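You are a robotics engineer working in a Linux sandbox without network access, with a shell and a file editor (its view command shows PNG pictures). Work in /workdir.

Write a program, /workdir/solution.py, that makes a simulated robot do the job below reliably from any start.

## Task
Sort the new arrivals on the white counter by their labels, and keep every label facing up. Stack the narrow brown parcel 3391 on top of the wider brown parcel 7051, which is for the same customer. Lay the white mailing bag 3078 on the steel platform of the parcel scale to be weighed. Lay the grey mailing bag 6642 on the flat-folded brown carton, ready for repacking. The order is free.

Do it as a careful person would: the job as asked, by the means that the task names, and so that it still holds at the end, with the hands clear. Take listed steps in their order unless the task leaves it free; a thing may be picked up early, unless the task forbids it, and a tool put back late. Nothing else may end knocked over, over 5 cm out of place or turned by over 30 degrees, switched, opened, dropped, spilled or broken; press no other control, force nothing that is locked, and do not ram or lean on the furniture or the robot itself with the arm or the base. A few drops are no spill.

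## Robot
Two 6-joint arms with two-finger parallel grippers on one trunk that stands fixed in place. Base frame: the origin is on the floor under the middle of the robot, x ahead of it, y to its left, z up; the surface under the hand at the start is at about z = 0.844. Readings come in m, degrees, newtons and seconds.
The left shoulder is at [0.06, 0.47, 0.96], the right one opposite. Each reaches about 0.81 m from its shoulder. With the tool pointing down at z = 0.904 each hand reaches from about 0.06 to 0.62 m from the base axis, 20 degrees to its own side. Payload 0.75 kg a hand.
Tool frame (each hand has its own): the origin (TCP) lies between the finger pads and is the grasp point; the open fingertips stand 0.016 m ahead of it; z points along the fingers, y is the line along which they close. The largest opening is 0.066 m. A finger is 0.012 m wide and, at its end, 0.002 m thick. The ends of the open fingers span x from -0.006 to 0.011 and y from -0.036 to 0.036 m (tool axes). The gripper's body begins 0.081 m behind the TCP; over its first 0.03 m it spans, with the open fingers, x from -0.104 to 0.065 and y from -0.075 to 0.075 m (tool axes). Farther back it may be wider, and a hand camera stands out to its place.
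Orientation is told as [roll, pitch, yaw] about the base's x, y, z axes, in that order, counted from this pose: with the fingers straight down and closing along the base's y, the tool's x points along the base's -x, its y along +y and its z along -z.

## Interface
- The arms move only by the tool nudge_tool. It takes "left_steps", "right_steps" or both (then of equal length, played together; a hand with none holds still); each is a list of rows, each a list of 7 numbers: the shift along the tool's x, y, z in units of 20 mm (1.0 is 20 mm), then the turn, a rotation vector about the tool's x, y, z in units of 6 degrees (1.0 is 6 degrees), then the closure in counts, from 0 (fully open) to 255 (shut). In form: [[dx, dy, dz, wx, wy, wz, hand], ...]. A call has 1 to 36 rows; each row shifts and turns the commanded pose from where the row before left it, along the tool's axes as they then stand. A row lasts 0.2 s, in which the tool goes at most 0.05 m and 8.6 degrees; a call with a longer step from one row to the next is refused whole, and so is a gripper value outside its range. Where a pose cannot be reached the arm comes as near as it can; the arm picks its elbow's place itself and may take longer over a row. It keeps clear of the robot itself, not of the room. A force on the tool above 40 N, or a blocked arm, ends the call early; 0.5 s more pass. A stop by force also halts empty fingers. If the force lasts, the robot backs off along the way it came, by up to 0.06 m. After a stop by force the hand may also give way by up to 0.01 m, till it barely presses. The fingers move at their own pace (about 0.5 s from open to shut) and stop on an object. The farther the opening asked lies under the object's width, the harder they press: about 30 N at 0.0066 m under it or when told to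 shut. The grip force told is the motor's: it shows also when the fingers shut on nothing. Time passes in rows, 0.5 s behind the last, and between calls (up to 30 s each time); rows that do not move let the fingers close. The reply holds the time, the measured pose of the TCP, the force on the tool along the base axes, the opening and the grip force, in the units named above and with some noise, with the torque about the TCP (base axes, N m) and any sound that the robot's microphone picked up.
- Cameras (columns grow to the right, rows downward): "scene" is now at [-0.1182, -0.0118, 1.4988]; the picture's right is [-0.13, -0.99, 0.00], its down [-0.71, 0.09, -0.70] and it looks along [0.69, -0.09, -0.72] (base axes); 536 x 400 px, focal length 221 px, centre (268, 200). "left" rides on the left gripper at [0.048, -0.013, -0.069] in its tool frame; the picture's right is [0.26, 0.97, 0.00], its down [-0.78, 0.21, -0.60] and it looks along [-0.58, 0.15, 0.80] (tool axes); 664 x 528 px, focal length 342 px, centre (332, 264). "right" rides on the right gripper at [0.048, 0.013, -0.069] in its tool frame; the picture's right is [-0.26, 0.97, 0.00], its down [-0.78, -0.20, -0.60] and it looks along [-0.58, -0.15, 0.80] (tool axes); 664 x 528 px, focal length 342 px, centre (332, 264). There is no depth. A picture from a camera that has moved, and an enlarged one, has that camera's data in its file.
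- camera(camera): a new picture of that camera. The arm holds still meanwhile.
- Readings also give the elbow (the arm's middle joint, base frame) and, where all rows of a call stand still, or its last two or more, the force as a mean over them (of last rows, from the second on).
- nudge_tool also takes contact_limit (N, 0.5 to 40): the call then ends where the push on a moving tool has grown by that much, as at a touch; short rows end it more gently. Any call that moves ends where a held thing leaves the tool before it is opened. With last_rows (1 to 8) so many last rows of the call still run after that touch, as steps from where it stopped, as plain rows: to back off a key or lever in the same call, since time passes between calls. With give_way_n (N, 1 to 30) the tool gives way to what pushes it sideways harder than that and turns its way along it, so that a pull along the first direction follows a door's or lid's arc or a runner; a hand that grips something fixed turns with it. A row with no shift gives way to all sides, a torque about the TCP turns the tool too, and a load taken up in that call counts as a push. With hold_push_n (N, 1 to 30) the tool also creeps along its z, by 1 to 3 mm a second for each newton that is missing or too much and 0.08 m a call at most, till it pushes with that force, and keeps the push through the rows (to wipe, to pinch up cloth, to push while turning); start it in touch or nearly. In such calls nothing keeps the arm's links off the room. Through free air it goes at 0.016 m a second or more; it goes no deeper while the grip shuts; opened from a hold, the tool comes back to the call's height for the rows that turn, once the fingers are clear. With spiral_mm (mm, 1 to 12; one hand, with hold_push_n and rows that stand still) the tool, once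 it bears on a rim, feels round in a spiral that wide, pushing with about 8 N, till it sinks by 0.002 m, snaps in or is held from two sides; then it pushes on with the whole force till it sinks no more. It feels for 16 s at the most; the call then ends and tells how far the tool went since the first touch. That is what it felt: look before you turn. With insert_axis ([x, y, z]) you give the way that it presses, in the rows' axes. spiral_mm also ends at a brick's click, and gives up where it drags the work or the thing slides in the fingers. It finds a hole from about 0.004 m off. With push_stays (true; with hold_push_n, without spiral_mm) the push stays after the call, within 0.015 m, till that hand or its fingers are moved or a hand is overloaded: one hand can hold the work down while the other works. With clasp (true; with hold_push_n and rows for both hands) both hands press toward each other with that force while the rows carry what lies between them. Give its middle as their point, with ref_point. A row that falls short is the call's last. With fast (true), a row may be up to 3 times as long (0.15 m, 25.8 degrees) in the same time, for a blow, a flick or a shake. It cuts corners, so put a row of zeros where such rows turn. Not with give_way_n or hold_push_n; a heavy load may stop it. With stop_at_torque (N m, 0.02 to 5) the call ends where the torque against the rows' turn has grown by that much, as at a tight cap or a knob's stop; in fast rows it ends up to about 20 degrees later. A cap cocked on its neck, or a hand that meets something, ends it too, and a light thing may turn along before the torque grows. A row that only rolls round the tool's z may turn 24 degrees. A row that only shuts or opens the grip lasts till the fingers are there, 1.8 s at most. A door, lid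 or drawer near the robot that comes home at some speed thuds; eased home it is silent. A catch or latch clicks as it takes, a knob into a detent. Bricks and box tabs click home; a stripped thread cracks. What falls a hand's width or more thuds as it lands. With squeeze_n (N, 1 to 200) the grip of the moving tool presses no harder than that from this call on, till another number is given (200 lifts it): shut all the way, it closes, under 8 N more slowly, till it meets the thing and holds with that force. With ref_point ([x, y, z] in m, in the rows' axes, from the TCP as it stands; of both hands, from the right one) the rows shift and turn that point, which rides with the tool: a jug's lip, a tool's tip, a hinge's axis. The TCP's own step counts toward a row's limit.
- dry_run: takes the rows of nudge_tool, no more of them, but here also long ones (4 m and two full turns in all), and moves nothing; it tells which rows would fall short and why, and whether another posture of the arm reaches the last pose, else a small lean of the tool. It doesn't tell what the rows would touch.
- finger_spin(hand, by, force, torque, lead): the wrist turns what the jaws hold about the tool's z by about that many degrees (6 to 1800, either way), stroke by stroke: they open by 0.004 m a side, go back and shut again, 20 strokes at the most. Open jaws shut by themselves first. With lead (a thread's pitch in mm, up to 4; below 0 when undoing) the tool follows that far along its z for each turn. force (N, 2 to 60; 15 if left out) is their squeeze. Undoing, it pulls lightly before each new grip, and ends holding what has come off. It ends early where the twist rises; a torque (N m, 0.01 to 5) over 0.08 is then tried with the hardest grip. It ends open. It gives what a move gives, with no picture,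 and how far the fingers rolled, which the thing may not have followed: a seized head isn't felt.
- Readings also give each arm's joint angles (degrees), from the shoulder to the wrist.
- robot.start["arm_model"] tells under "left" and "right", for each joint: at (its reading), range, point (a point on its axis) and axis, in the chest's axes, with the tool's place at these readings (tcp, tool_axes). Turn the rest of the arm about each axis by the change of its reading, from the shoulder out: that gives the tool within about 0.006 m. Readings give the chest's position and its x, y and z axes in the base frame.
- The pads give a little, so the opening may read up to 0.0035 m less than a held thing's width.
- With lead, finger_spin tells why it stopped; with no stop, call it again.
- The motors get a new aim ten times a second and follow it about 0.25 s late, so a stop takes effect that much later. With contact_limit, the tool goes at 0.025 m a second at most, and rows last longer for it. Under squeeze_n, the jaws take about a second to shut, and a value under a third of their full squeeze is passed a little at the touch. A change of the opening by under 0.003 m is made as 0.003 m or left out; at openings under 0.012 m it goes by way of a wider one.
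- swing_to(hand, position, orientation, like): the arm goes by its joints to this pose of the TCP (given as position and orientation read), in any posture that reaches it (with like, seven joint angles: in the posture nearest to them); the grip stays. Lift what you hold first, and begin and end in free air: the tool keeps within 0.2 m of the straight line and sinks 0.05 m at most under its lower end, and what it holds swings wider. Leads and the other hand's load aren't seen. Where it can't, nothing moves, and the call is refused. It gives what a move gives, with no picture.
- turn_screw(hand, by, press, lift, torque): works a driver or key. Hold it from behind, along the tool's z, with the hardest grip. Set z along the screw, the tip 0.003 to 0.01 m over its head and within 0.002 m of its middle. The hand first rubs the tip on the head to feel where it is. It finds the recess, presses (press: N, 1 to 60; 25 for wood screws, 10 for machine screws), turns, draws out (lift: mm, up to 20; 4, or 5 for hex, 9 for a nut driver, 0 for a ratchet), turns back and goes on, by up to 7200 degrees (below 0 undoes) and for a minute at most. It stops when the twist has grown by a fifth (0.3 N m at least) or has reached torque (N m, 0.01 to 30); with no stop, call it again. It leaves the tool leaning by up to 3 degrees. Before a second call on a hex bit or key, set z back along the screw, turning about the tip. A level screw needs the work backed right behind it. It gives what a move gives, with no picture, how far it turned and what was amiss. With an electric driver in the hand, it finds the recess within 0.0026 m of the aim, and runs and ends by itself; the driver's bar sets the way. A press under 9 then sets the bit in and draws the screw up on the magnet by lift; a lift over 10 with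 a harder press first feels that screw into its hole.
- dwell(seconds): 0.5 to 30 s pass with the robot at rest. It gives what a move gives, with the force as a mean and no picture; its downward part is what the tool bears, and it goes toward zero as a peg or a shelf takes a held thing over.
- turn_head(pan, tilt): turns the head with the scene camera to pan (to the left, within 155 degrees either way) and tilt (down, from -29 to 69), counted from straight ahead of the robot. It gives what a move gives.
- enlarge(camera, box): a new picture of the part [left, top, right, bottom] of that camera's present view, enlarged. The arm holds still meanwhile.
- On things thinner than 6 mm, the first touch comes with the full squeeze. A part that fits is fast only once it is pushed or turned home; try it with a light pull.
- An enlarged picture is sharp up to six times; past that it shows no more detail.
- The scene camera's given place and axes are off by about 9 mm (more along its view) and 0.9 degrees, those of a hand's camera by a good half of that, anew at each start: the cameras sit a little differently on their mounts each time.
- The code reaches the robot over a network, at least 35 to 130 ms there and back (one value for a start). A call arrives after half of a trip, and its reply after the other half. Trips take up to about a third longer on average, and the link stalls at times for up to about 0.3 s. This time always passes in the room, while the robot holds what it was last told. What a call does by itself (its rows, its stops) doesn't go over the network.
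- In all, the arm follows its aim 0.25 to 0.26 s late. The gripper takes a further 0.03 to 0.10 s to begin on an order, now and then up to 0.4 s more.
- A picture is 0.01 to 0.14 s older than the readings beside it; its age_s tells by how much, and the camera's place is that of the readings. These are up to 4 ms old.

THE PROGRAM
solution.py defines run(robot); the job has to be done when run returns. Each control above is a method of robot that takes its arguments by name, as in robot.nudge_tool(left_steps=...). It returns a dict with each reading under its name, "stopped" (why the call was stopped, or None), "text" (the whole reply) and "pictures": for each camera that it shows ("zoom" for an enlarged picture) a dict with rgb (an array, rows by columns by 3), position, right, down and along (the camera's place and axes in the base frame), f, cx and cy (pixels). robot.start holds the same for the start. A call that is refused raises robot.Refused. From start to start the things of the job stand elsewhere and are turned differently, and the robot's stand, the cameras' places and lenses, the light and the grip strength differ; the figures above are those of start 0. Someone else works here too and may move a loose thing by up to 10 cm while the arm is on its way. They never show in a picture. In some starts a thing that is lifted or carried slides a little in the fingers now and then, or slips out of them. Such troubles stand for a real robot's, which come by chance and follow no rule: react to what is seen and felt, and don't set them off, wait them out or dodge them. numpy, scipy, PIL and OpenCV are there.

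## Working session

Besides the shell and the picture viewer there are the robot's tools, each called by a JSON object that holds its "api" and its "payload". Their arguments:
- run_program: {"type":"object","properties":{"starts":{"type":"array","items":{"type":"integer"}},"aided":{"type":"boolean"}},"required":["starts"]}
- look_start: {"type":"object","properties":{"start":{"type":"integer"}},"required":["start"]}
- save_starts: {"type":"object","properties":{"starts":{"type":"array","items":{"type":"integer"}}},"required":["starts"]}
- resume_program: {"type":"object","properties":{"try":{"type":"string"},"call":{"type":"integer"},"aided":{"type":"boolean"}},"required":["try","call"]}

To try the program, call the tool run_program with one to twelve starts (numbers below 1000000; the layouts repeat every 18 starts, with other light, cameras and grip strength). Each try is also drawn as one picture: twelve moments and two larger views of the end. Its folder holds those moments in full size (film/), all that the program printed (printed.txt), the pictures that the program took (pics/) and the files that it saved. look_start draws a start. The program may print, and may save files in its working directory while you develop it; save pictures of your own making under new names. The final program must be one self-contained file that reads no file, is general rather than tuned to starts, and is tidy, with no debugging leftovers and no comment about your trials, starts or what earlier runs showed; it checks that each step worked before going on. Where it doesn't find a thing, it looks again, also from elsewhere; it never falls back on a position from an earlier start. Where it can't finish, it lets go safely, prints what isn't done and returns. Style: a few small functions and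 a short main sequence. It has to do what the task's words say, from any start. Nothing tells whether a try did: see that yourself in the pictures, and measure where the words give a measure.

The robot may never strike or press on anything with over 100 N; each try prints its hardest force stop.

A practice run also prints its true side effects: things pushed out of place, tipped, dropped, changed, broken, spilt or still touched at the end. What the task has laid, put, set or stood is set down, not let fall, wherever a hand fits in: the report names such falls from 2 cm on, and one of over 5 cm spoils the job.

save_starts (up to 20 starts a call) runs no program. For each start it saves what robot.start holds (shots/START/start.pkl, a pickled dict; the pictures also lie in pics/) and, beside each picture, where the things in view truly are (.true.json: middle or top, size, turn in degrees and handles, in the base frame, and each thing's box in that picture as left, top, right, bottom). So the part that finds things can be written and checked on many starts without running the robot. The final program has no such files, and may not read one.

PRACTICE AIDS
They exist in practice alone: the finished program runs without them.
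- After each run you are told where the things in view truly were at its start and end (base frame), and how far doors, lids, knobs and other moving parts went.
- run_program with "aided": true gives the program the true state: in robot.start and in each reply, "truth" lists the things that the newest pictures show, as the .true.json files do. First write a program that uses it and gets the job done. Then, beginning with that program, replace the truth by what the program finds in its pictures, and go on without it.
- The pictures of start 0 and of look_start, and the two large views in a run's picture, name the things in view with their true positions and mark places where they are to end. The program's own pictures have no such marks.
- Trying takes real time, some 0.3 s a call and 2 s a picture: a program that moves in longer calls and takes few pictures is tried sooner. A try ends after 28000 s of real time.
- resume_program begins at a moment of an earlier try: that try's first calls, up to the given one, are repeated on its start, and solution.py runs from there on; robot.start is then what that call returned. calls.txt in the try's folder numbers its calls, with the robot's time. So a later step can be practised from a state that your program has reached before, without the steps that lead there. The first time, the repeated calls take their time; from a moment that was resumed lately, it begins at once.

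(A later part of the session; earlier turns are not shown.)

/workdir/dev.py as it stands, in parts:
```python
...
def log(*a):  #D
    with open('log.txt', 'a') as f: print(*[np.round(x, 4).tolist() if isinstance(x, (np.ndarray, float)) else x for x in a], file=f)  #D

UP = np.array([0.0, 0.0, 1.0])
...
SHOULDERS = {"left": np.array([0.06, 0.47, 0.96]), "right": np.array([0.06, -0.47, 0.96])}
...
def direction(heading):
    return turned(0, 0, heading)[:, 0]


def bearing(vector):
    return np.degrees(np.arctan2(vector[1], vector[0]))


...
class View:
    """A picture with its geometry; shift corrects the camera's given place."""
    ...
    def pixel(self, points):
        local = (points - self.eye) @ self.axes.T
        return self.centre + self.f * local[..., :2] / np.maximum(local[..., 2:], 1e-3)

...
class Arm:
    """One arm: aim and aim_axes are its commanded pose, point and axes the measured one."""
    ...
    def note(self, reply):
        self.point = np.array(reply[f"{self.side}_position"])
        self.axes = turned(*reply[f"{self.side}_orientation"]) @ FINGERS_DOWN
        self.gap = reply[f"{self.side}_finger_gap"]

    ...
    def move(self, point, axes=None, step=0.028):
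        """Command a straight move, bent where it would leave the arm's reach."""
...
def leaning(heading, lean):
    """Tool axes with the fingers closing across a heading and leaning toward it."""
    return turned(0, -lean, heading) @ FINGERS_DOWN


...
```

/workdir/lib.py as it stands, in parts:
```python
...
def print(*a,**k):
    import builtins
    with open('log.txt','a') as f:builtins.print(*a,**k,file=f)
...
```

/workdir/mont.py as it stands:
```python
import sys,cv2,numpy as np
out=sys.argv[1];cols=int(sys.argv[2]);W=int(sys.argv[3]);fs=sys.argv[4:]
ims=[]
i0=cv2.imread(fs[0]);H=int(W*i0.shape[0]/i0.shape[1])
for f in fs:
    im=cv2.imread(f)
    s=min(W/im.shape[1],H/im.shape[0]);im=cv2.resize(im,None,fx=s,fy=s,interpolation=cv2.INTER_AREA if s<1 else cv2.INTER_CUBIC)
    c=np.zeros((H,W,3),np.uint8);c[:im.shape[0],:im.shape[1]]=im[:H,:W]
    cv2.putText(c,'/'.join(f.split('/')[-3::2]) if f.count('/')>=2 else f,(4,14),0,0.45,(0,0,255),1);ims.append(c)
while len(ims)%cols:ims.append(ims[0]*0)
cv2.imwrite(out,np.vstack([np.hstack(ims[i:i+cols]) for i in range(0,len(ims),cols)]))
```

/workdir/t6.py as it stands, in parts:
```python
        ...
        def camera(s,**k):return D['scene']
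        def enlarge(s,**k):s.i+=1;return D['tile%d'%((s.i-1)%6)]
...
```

```bash
cd /workdir && ls runs/011_start7/pics | grep png | tr '\n' ' '; tail -16 runs/011_start7/log.txt | head -9| cut -c1-170; tail -14 runs/011_start2/log.txt | cut -c1-170; python3 mont.py v/m.png 3 600 $(ls runs/011_start7/pics/*left.png | tail -4 | head -3) runs/011_start2/pics/034_right.png runs/011_start2/pics/036_right.png runs/011_start2/pics/039_right.png $(ls runs/011_start0/pics/*right.png | tail -4 | head -3)
```

```text
000_left.png 000_right.png 000_scene.png 005_scene.png 006_zoom.png 007_zoom.png 008_zoom.png 009_zoom.png 010_zoom.png 011_zoom.png 015_left.png 018_left.png 022_left.png 025_left.png 026_left.png 027_left.png 030_left.png 033_left.png 035_left.png   l 19.4 aim [0.3793, 0.0784, 0.963] err [2.9, -0.8, -12.5] [1.3, 0.7, 0.4] F [7.2, -16.1, -1.2] gap 0.066 0.1 q [65, 19, 0, 98, -54, 52, 98]  
  l 20.6 aim [0.3793, 0.0784, 0.928] err [2.3, 0.0, 6.4] [-0.7, -0.3, 0.4] F [1.6, -3.0, 6.4] gap 0.066 0.1 q [65, 20, 0, 101, -58, 49, 104]  
look [0.0602, 1.8506, 9.6655]
servo [0.4033, 0.0793, 0.9122, -4.4748, 2.5551, -0.4402] 0.4663 error [-0.2879, 1.1081, 1.8456]
  l 21.9 aim [0.379, 0.0795, 0.9649] err [0.0, 3.0, -16.8] [1.6, 0.8, 0.2] F [0.4, 2.0, -9.1] gap 0.066 0.1 q [65, 18, 0, 99, -55, 51, 98]  
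  l 23.1 aim [0.379, 0.0795, 0.9299] err [1.5, -0.6, 7.4] [-0.6, -0.3, 0.5] F [1.9, -3.0, 5.5] gap 0.066 0.2 q [65, 20, 0, 101, -58, 49, 104]  
look [0.4071, 1.7285, 9.3079]
servo [0.4027, 0.0791, 0.9127, -5.013, 2.8098, -0.1433] 0.4762 error [0.1678, 0.2103, -0.6477]
CHK hover left 50 0 [0.4026, 0.0791, 0.9129, -5.5444, 2.8386, -0.2566] 0.4778 [0.1052, 0.3325, -24.359] 0.066
look [-9.7405, -5.6851, 16.7848]
servo [0.3091, -0.1298, 0.9218, -4.9256, -1.6119, -117.0099] 0.5655 error [-3.5795, 0.7035, 2.2078]
  r 26.5 aim [0.2985, -0.1506, 0.9734] err [-1.0, -0.8, -11.7] [-0.9, 0.8, 0.0] F [0.1, -1.1, -9.9] gap 0.0661 0.0 q [47, -5, 0, 120, 20, 39, -28]  
  r 27.7 aim [0.2985, -0.1506, 0.9384] err [1.2, 2.1, 5.4] [0.5, -0.6, 0.1] F [3.3, 0.6, 7.0] gap 0.0661 0.0 q [47, -3, 0, 123, 23, 33, -32]  
look [-9.8723, -5.5544, 16.4949]
servo [0.3091, -0.1303, 0.9217, -4.8893, -1.7089, -117.0153] 0.5652 error [-1.4917, -0.1257, 1.8583]
CHK hover right 30 -180 [0.3092, -0.1301, 0.9216, -4.6338, -1.6412, -117.0938] 0.5668 [-1.3134, -0.0698, -22.1597] 0.0661
  r 29.4 aim [0.2985, -0.1506, 0.9242] err [1.7, 2.9, 12.7] [1.1, -1.2, 0.3] F [0.9, -1.0, 12.5] gap 0.0657 0.0 q [47, -3, 0, 124, 25, 31, -34]  
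CHK in right 30 -180 [0.3117, -0.1278, 0.9199, -5.114, -1.4139, -117.73] 0.5454 [0.9252, -0.9005, -17.0259] 0.0657
  r 35.9 aim [0.2985, -0.1506, 0.9242] err [0.5, 4.8, 13.0] [1.6, -1.5, 0.4] F [0.1, 2.9, 11.2] gap 0.0239 4.1 q [48, -3, 0, 124, 25, 30, -35]  
CHK shut right 30 -180 [0.3191, -0.1403, 0.9251, -3.2435, -3.9991, -114.46] 0.3316 [-8.6485, -16.0331, -12.0672] 0.0239
  r 37.7 aim [0.2985, -0.1506, 0.9242] err [1.0, 4.2, 12.2] [1.4, -1.5, 0.4] F [-3.8, -1.0, 7.3] gap 0.0654 0.1 q [48, -3, 0, 124, 25, 30, -34]  
CHK open right 30 -180 [0.311, -0.1399, 0.9262, -1.1444, -4.0636, -119.7473] 0.1031 [-10.698, -6.7578, -10.2247] 0.0654
  r 39.2 aim [0.2985, -0.1506, 1.0042] err [-3.4, -1.9, -10.9] [-1.1, 0.7, 0.3] F [-1.3, 0.2, -9.5] gap 0.0661 0.1 q [47, -8, 0, 117, 17, 45, -25]  
```

View /workdir/v/m.png

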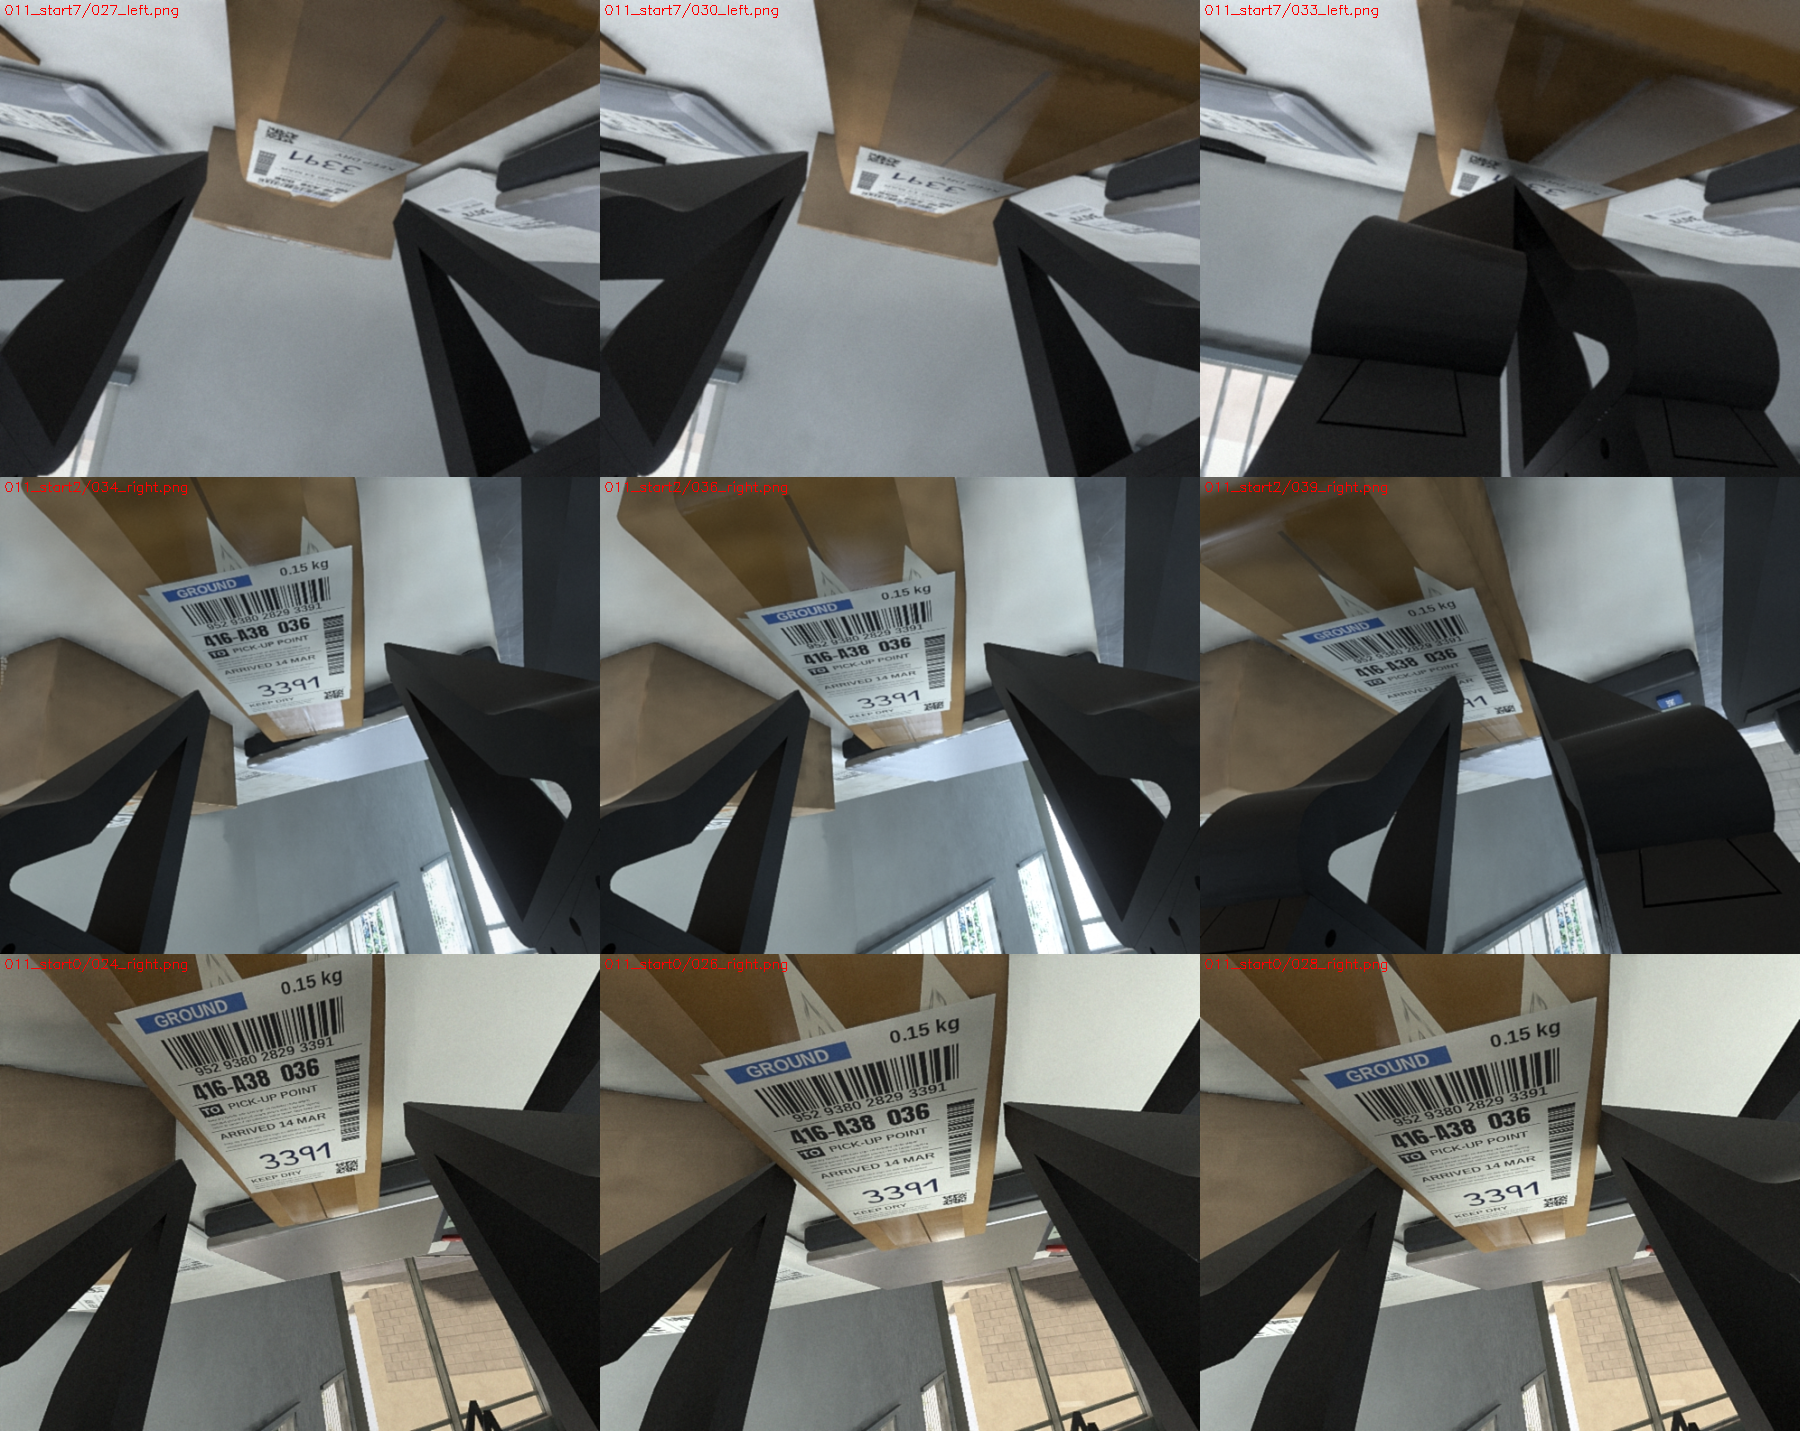

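```bash
cd /workdir && cut -c1-110 runs/011_start7/calls.txt | tail -10; cut -c1-110 runs/011_start2/calls.txt | tail -10; python3 - <<'E'
import pickle
s=pickle.load(open('shots/0/start.pkl','rb'))
for j in s['arm_model']['left']['joints'] if 'joints' in s['arm_model']['left'] else s['arm_model']['left'].items():print(j)
E
```

```text
22 23.1 s camera
23 23.4 s camera
24 23.5 s camera
25 25.0 s nudge_tool
26 25.1 s camera
27 30.3 s nudge_tool
28 30.4 s camera
29 32.2 s nudge_tool
30 32.2 s camera
31 33.6 s nudge_tool
28 27.7 s camera
29 28.0 s camera
30 28.1 s camera
31 29.4 s nudge_tool
32 29.5 s camera
33 35.9 s nudge_tool
34 35.9 s camera
35 37.7 s nudge_tool
36 37.8 s camera
37 39.2 s nudge_tool
('at', [61.17, 24.65, 0.0, 48.91, -0.01, 107.33, 61.06])
('range', [[-175.0, 175.0], [-104.0, 70.0], [0.0, 0.0], [2.0, 178.0], [-175.0, 175.0], [-105.0, 126.0], [-175.0, 175.0]])
('point', [[0.06, 0.47, -0.048], [0.06, 0.47, 0.0], [0.06, 0.47, 0.0], [0.1464, 0.313, 0.2478], [0.2389, 0.145, 0.3045], [0.2852, 0.0609, 0.3328], [0.2844, 0.0624, 0.228]])
('axis', [[0.0, 0.0, -1.0], [0.876, 0.4823, 0.0], [0.0, 0.0, 0.0], [0.876, 0.4823, 0.0], [-0.4626, 0.8402, -0.2831], [0.876, 0.4823, 0.0002], [0.0073, -0.0136, 0.9999]])
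('slides', [False, False, False, False, False, False, False])
('tcp', [0.2838, 0.0637, 0.133])
('tool_axes', [[-1.0, 0.0009, 0.0065], [0.001, 0.9999, 0.0136], [-0.0065, 0.0136, -0.9999]])
```

```bash
cd /workdir && cat > p5.py <<'E'
def run(robot):
    s=robot.start
    side=min(SHOULDERS,key=lambda a:s[a+'_position'][2]);other=[a for a in SHOULDERS if a!=side][0]
    arm=Arm.__new__(Arm);arm.robot,arm.side,arm.closure=robot,side,0;arm.note(s);arm.aim,arm.aim_axes=arm.point,arm.axes
    o=Arm.__new__(Arm);o.robot,o.side,o.closure=robot,other,0;o.note(s);o.aim,o.aim_axes=o.point,o.axes
    def ft(n):
        r=robot.dwell(seconds=1);log(n,r[side+'_position'],r[side+'_force'],r[side+'_ft_torque'],r[side+'_finger_gap'])
    ft('a')
    v=View(robot.camera(camera='scene')['pictures']['scene']);u=v.pixel(arm.point-0.03*arm.axes[:,2])
    robot.enlarge(camera='scene',box=[int(u[0]-45),int(u[1]-33),int(u[0]+45),int(u[1]+33)])
    sg=1 if other=='left' else -1
    hd=bearing(arm.point-np.array([0.3,0.3*sg,0]))
    o.move(arm.point-0.03*arm.axes[:,2]*[1,1,0]-0.13*direction(hd)+0.02*UP,leaning(hd,45))
    robot.camera(camera=other)
    arm.move(arm.aim-0.012*UP,step=0.004);ft('b');robot.camera(camera=other);robot.camera(camera=side)
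E
cat dev.py p5.py > solution.py
```

```text
(no output)
```

{"api": "resume_program", "payload": {"try": "011_start7", "call": 25}}

```text
start 7: the program ran to its end; ended at 34 s after 9 calls; force stops 0; side effects: parcel is still touched; picture: runs/012_start7/film.png
truly, at the start (base frame, m): parcel middle [0.403, 0.067, 0.881], turned -96.0 degrees; parcel middle [0.655, 0.071, 0.891], turned 1.0 degrees; mailing bag middle [0.624, 0.299, 0.854]; scale platform top [0.399, 0.33, 0.888], turned -90.0 degrees; mailing bag middle [0.638, -0.232, 0.855]; flat-folded carton middle [0.392, -0.323, 0.847], turned -94.0 degrees; scale tare key middle [0.254, 0.25, 0.877], slid to -0.0 (shut 0.0, open 0.002); parcel scale middle [0.37, 0.33, 0.866], turned -90.0 degrees; scale power switch middle [0.255, 0.415, 0.879], turned to 12.0 degrees (shut -12.0, open 12.0)
truly, at the end (base frame, m): parcel middle [0.403, 0.067, 0.881], turned -96.0 degrees; parcel middle [0.655, 0.071, 0.891], turned 1.0 degrees; mailing bag middle [0.624, 0.299, 0.854]; mailing bag middle [0.638, -0.232, 0.855]; flat-folded carton middle [0.392, -0.323, 0.847], turned -94.0 degrees; scale tare key middle [0.254, 0.25, 0.877], slid to -0.0 (shut 0.0, open 0.002); parcel scale middle [0.37, 0.33, 0.866], turned -90.0 degrees; scale power switch middle [0.255, 0.415, 0.879], turned to 12.0 degrees (shut -12.0, open 12.0)
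truly, parts that move: scale tare key slides from 0 (shut) to 2 (open) mm: -0 at the start, -0 to -0 on the way, -0 at the end; scale power switch turns from -12 (shut) to 12 (open) degrees: 12 at the start, 12 to 12 on the way, 12 at the end
```

{"api": "resume_program", "payload": {"try": "011_start2", "call": 31}}

```text
start 2: the program ran to its end; ended at 39 s after 9 calls; force stops 0; side effects: parcel is still touched; picture: runs/013_start2/film.png
truly, at the start (base frame, m): parcel middle [0.309, -0.114, 0.881], turned 157.0 degrees; parcel middle [0.531, -0.09, 0.891], turned 164.0 degrees; mailing bag middle [0.624, 0.148, 0.854]; scale platform top [0.399, 0.18, 0.888], turned -90.0 degrees; mailing bag middle [0.638, -0.382, 0.855]; flat-folded carton middle [0.413, -0.419, 0.847], turned -85.0 degrees; scale tare key middle [0.254, 0.1, 0.877], slid to -0.0 (shut 0.0, open 0.002); parcel scale middle [0.37, 0.18, 0.866], turned -90.0 degrees; scale power switch middle [0.255, 0.265, 0.879], turned to 12.0 degrees (shut -12.0, open 12.0)
truly, at the end (base frame, m): parcel middle [0.311, -0.122, 0.882], turned 156.0 degrees; parcel middle [0.531, -0.09, 0.891], turned 164.0 degrees; mailing bag middle [0.624, 0.148, 0.854]; scale platform top [0.399, 0.18, 0.888], turned -90.0 degrees; mailing bag middle [0.638, -0.382, 0.855]; flat-folded carton middle [0.413, -0.419, 0.847], turned -85.0 degrees; scale tare key middle [0.254, 0.1, 0.877], slid to -0.0 (shut 0.0, open 0.002); parcel scale middle [0.37, 0.18, 0.866], turned -90.0 degrees; scale power switch middle [0.255, 0.265, 0.879], turned to 12.0 degrees (shut -12.0, open 12.0)
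truly, parts that move: scale tare key slides from 0 (shut) to 2 (open) mm: -0 at the start, -0 to -0 on the way, -0 at the end; scale power switch turns from -12 (shut) to 12 (open) degrees: 12 at the start, 12 to 12 on the way, 12 at the end
```

```bash
cd /workdir && cat runs/012_start7/log.txt runs/013_start2/log.txt | cut -c1-170; ls runs/012_start7/pics runs/013_start2/pics | grep png | tr '\n' ' '; python3 mont.py v/m.png 3 600 $(ls runs/012_start7/pics/*.png | tail -4 | sed -n '1p;3p;4p') $(ls runs/013_start2/pics/*.png | tail -4| sed -n '1p;3p;4p')
```

```text
a [0.3821, 0.0769, 0.9288] [2.0, -3.2, 11.6] [0.5, -0.14, 0.35] 0.066
  r 30.7 aim [0.332, -0.0478, 0.9489] err [-2.7, -0.6, -0.3] [-0.9, -0.5, 0.1] F [-9.2, -12.6, 2.3] gap 0.066 0.0 q [50, 10, 0, 110, 46, 26, -64]  
  l 32.2 aim [0.3821, 0.0769, 0.9169] err [2.3, -2.1, 10.5] [0.0, -1.2, -0.9] F [1.4, -2.8, 18.6] gap 0.066 0.0 q [65, 21, 0, 102, -63, 47, 108]  
b [0.3844, 0.0747, 0.9274] [0.8, -4.7, 17.5] [0.79, -0.21, 0.36] 0.066
a [0.3001, -0.1478, 0.9367] [0.7, -0.5, 13.4] [-0.42, 0.09, 0.13] 0.0657
  l 35.5 aim [0.2948, -0.033, 0.9569] err [-3.7, 5.0, -4.1] [1.0, -0.6, 0.1] F [-6.8, 12.1, -0.1] gap 0.0661 0.0 q [57, 19, 0, 96, 42, 33, -62]  
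  r 36.9 aim [0.3001, -0.1478, 0.9249] err [4.7, 2.1, 9.9] [1.1, -1.5, 0.1] F [-0.3, -2.7, 22.7] gap 0.0661 0.0 q [47, -2, 0, 125, 27, 28, -37]  
b [0.305, -0.1456, 0.9349] [-0.3, -1.4, 22.0] [-0.46, -0.25, 0.05] 0.0661
032_scene.png 033_zoom.png 035_right.png 039_right.png 040_left.png 039_scene.png 040_zoom.png 042_left.png 046_left.png 047_right.png 
```

View /workdir/v/m.png

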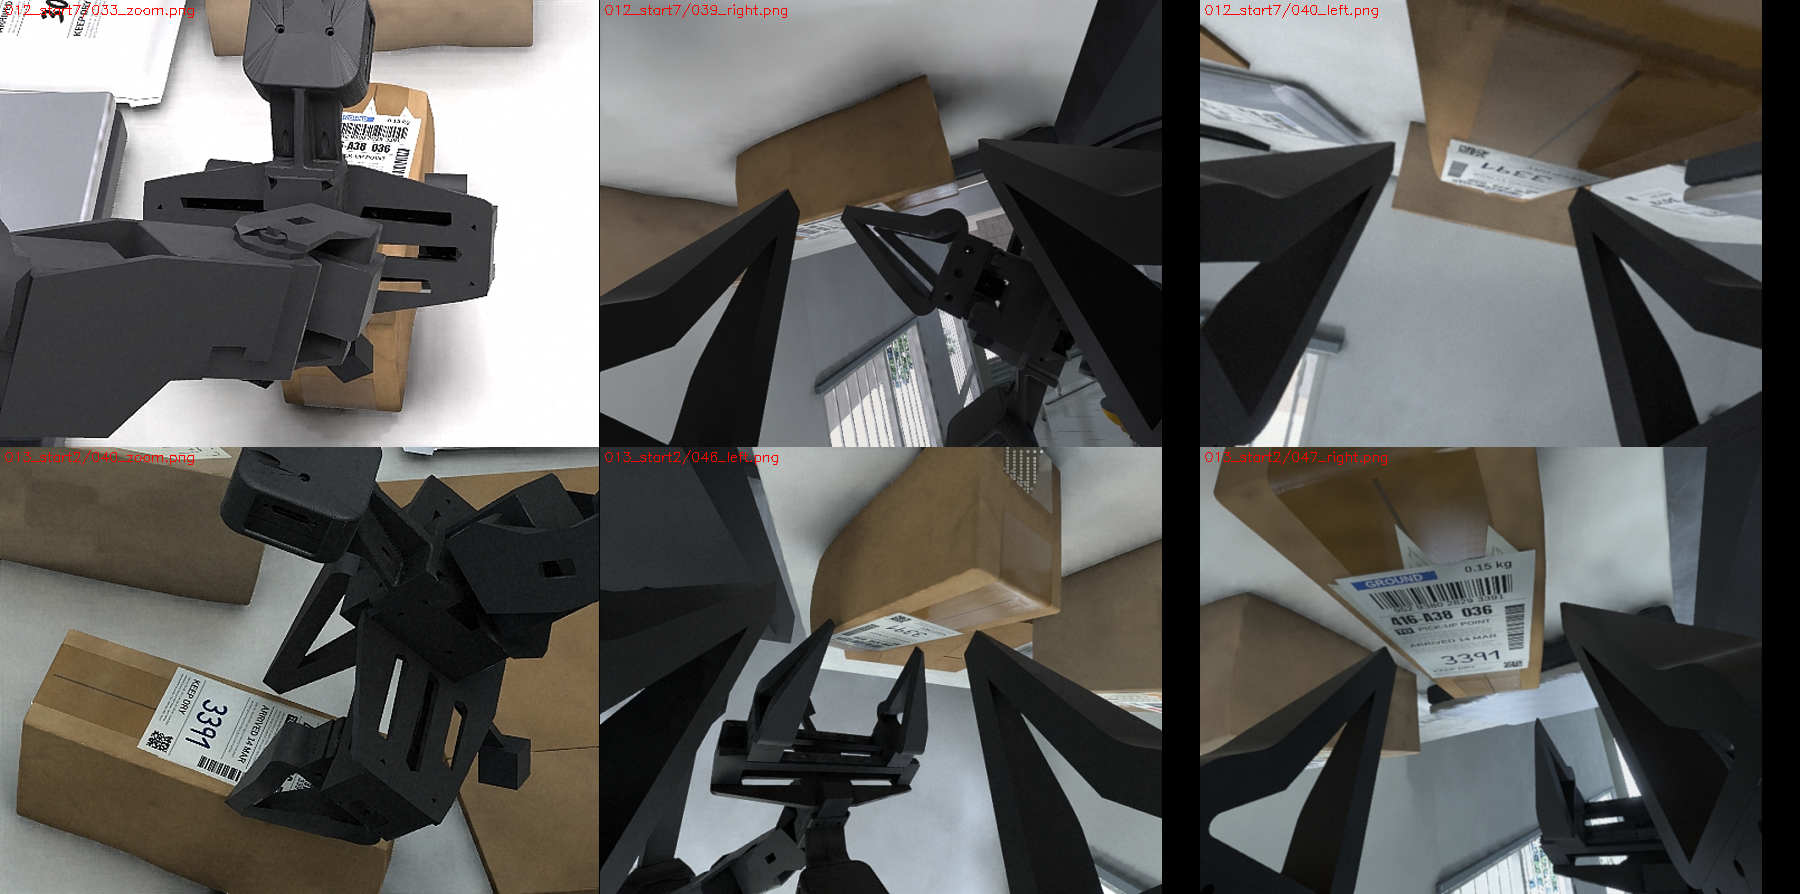

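```bash
cd /workdir && for k in 0 2 7; do ls runs/010_start$k/pics | grep png | sed 's/.png//' | tr '\n' ' '; echo; done; cat runs/010_start2/pics/006_zoom.json; for k in 0 2 3 4 5 7; do echo == $k; grep -E "^(bag seen|target seen|THING (white|grey))" runs/010_start$k/log.txt | tr '\n' ';' | sed 's/THING//g'; echo; done
```

```text
000_left 000_right 000_scene 005_scene 006_zoom 007_zoom 008_zoom 009_zoom 010_zoom 011_zoom 016_right 019_right 024_right 036_zoom 050_scene 051_zoom 052_zoom 053_zoom 054_zoom 055_zoom 056_zoom 058_scene 059_zoom 060_zoom 061_zoom 062_zoom 063_zoom 064_zoom 066_scene 067_zoom 068_zoom 069_zoom 070_zoom 071_zoom 072_zoom 077_zoom 082_zoom 087_zoom 099_zoom 118_scene 119_zoom 120_zoom 121_zoom 122_zoom 123_zoom 124_zoom 126_scene 127_zoom 128_zoom 129_zoom 130_zoom 131_zoom 132_zoom 134_scene 135_zoom 136_zoom 137_zoom 138_zoom 139_zoom 140_zoom 144_zoom 155_zoom 172_scene 173_zoom 174_zoom 175_zoom 176_zoom 177_zoom 178_zoom 180_scene 181_zoom 182_zoom 183_zoom 184_zoom 185_zoom 186_zoom 
000_left 000_right 000_scene 005_scene 006_zoom 007_zoom 008_zoom 009_zoom 010_zoom 011_zoom 016_right 019_right 023_right 027_right 031_right 043_scene 044_zoom 045_zoom 046_zoom 047_zoom 048_zoom 049_zoom 054_zoom 059_zoom 064_zoom 076_zoom 092_scene 093_zoom 094_zoom 095_zoom 096_zoom 097_zoom 098_zoom 102_zoom 115_zoom 128_scene 129_zoom 130_zoom 131_zoom 132_zoom 133_zoom 134_zoom 
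000_left 000_right 000_scene 005_scene 006_zoom 007_zoom 008_zoom 009_zoom 010_zoom 011_zoom 016_left 023_left 026_left 032_left 044_scene 045_zoom 046_zoom 047_zoom 048_zoom 049_zoom 050_zoom 054_zoom 059_zoom 071_zoom 090_scene 091_zoom 092_zoom 093_zoom 094_zoom 095_zoom 096_zoom 100_zoom 112_zoom 115_zoom 133_scene 134_zoom 135_zoom 136_zoom 137_zoom 138_zoom 139_zoom 141_scene 142_zoom 143_zoom 144_zoom 145_zoom 146_zoom 147_zoom 149_scene 150_zoom 151_zoom 152_zoom 153_zoom 154_zoom 155_zoom 
{"position": [-0.1185, 0.0001, 1.497], "right": [0.001, -1.0, 0.0], "down": [-0.7303, -0.0007, -0.6832], "along": [0.6832, 0.0007, -0.7303], "f": 955.9, "cx": 775.5, "cy": 392.0, "age_s": 0.031}== 0
 white [0.606, 0.184, 0.869] 90.0; grey [0.6198, -0.3411, 0.869] 91.273; white [0.622, 0.198, 0.869] 90.0; grey [0.6355, -0.3291, 0.869] 91.273;bag seen [0.7547, 0.3012, 0.869] 35.2724;bag seen [0.6271, 0.2018, 0.869] 85.6013;bag seen [0.7526, 0.3047, 0.869] 34.1597;target seen None; white [0.5497, 0.254, 0.869] 13.2406; grey [0.635, -0.327, 0.869] 90.0;bag seen None;target seen [0.3726, -0.3665, 0.85] 88.8981; white [0.5497, 0.2545, 0.869] 14.3227; grey [0.3434, -0.3833, 0.869] 171.8699;
== 2
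 white [0.601, 0.131, 0.869] 90.0; grey [0.6209, -0.3973, 0.869] 92.6025; white [0.601, 0.131, 0.869] 90.0; grey [0.6209, -0.3969, 0.869] 92.7263;bag seen [0.7339, 0.2276, 0.869] 18.9353;bag seen [0.601, 0.131, 0.869] 90.0;bag seen [0.7372, 0.2288, 0.869] 20.0502;target seen [0.3838, 0.1672, 0.888] 89.646; white [0.615, 0.1297, 0.869] 81.8698; grey [0.621, -0.397, 0.869] 90.0;bag seen [0.62, -0.3958, 0.869] 93.0127;target seen [0.3985, -0.4377, 0.85] -84.1072; white [0.6141, 0.1294, 0.869] 78.6899; grey [0.3895, -0.5004, 0.869] 173.6598;
== 3
 white [0.618, 0.345, 0.869] 90.0; grey [0.637, -0.1854, 0.869] 92.6025; white [0.618, 0.346, 0.869] 90.0; grey [0.637, -0.1858, 0.869] 92.6025;bag seen [0.6581, 0.3612, 0.869] 19.8852;bag seen [0.618, 0.346, 0.869] 90.0;bag seen [0.6947, 0.3913, 0.869] 30.2564;target seen [0.3932, 0.3816, 0.888] 89.8613; white [0.4662, 0.4704, 0.869] 171.2538; grey [0.6369, -0.1857, 0.869] 92.2906;bag seen None;target seen [0.4191, -0.2844, 0.85] 114.1719; white [0.467, 0.462, 0.869] 180.0; grey [0.4341, -0.3048, 0.869] 9.4623;
== 4
 white [0.641, 0.168, 0.869] 90.0; grey [0.665, -0.3613, 0.869] 93.814; white [0.626, 0.158, 0.869] 90.0; grey [0.65, -0.373, 0.869] 90.0;bag seen [0.6723, 0.2063, 0.869] 42.6338;bag seen [0.6239, 0.1526, 0.869] 78.1114;bag seen [0.6526, 0.2083, 0.869] 62.133;target seen [0.3962, 0.1895, 0.888] 89.5795; white [0.4623, 0.1824, 0.869] 166.2392; grey [0.65, -0.373, 0.869] 90.0;bag seen [0.649, -0.371, 0.869] 90.0;target seen [0.3791, -0.4168, 0.85] 89.8361; white [0.5034, 0.1702, 0.869] 116.5651; grey [0.3899, -0.445, 0.869] 177.9546;
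== 5
 white [0.6694, 0.3412, 0.869] 82.875; grey [0.675, -0.192, 0.869] 90.0; white [0.6837, 0.3471, 0.869] 84.0939; grey [0.689, -0.185, 0.869] 90.0;bag seen [0.6903, 0.3922, 0.869] 79.2869;bag seen [0.7071, 0.3893, 0.869] 46.302;target seen [0.4605, 0.3875, 0.888] 88.7787; white [0.5827, 0.3842, 0.869] 22.9887; grey [0.689, -0.185, 0.869] 90.0;bag seen [0.6926, -0.2324, 0.869] 117.8014;bag seen None;target seen [0.4504, -0.2254, 0.85] -86.7239; white [0.5833, 0.3851, 0.869] 20.2249; grey [0.5675, -0.2206, 0.869] 5.5722;
== 7
 white [0.62, 0.278, 0.869] 90.0; grey [0.6539, -0.2404, 0.869] 93.0127; white [0.62, 0.278, 0.869] 90.0; grey [0.6539, -0.2404, 0.869] 93.0127;bag seen [0.6303, 0.3016, 0.869] 66.4253;bag seen None;target seen [0.4059, 0.3119, 0.888] 90.6129; white [0.6193, 0.2789, 0.869] 86.9872; grey [0.6539, -0.2404, 0.869] 93.0127;bag seen [0.6566, -0.2357, 0.869] 95.9061;target seen [0.3963, -0.3411, 0.85] 86.9992;target seen [0.3964, -0.3408, 0.85] 87.0314; white [0.62, 0.278, 0.869] 90.0; grey None;
```

```bash
cd /workdir && r=runs/010_start; python3 mont.py v/m.png 4 450 ${r}0/pics/{036,077,099,144,155}_zoom.png ${r}2/pics/{054,102,115}_zoom.png ${r}7/pics/{054,059,071,100,112,138,139}_zoom.png ${r}2/pics/134_zoom.png
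```

```text
(no output)
```

View /workdir/v/m.png

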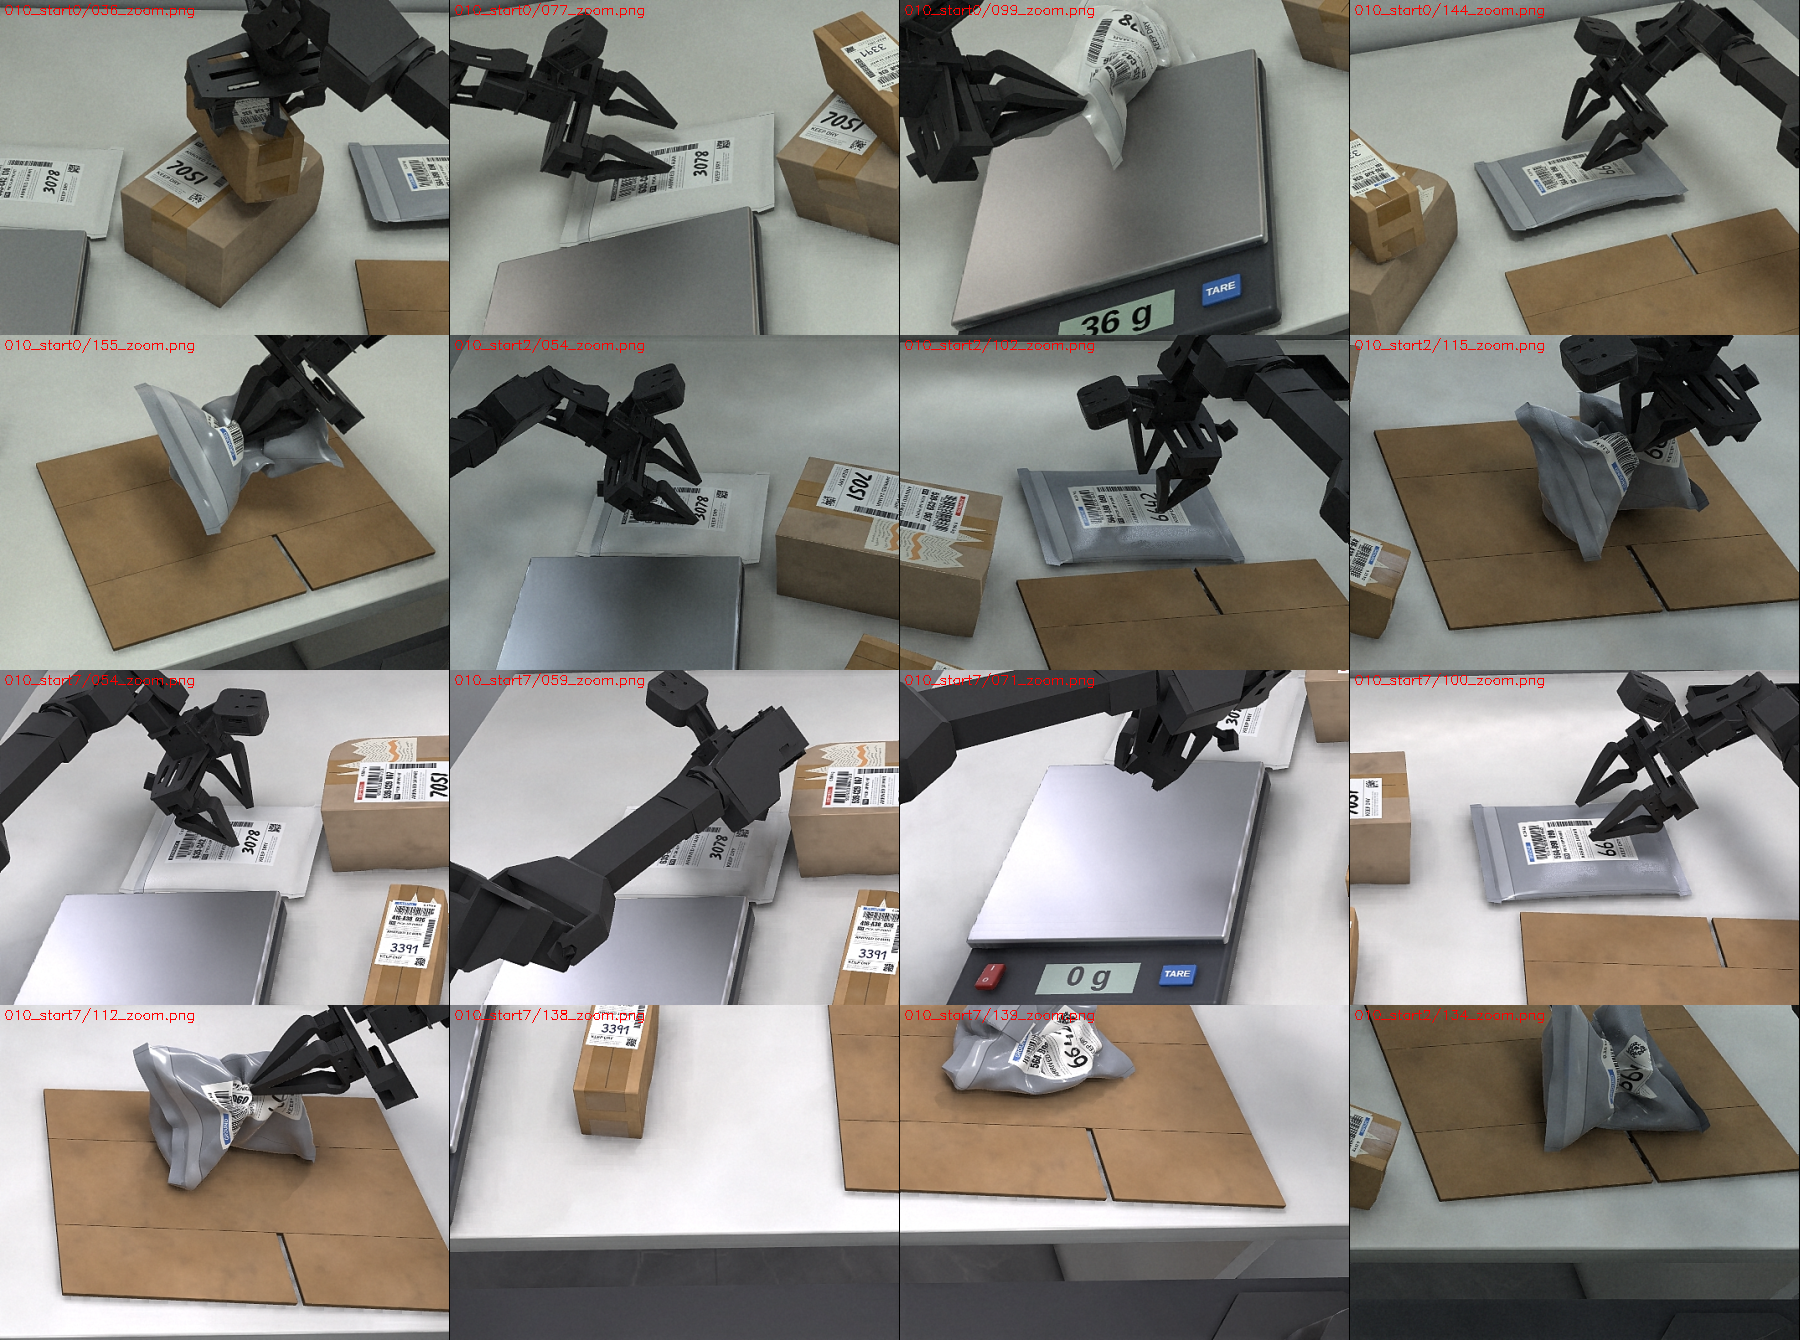

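```bash
cd /workdir && for k in 1 7 9 10 12 13; do grep RES runs/007_start$k/log.txt; done; python3 mont.py v/m.png 4 440 $(for k in 1 7 9 10 12 13; do ls runs/007_start$k/pics/*zoom.png; done)
```

```text
RES left P short 66 off [ 0.009 -0.002  0.026] top 0.061 area 0.0216
RES right P short 66 off [ 0.015 -0.006  0.026] top 0.067 area 0.028
RES left P long 66 off [-0.001  0.006  0.021] top 0.071 area 0.0197
RES right P long 66 off [0.012 0.006 0.031] top 0.101 area 0.0154
RES left E 40 lift3 off [-0.009  0.009  0.016] top 0.046 area 0.0267
RES right E 40 lift3 off [0.    0.026 0.025] top 0.064 area 0.0332
RES left E 40 lift6 off [ 0.014 -0.006  0.023] top 0.056 area 0.0193
RES right E 40 lift6 off [-0.021  0.023  0.027] top 0.082 area 0.0282
RES left P short 50 near off [-0.001  0.01   0.027] top 0.063 area 0.0195
RES right P short 50 near off [-0.016 -0.004  0.025] top 0.077 area 0.0256
RES left E 55 lift4.5 tilt12 off [ 0.221 -0.034 -0.034] top -0.022 area 0.0346
RES right E 55 lift4.5 tilt12 off [-0.007  0.03   0.031] top 0.082 area 0.0221
```

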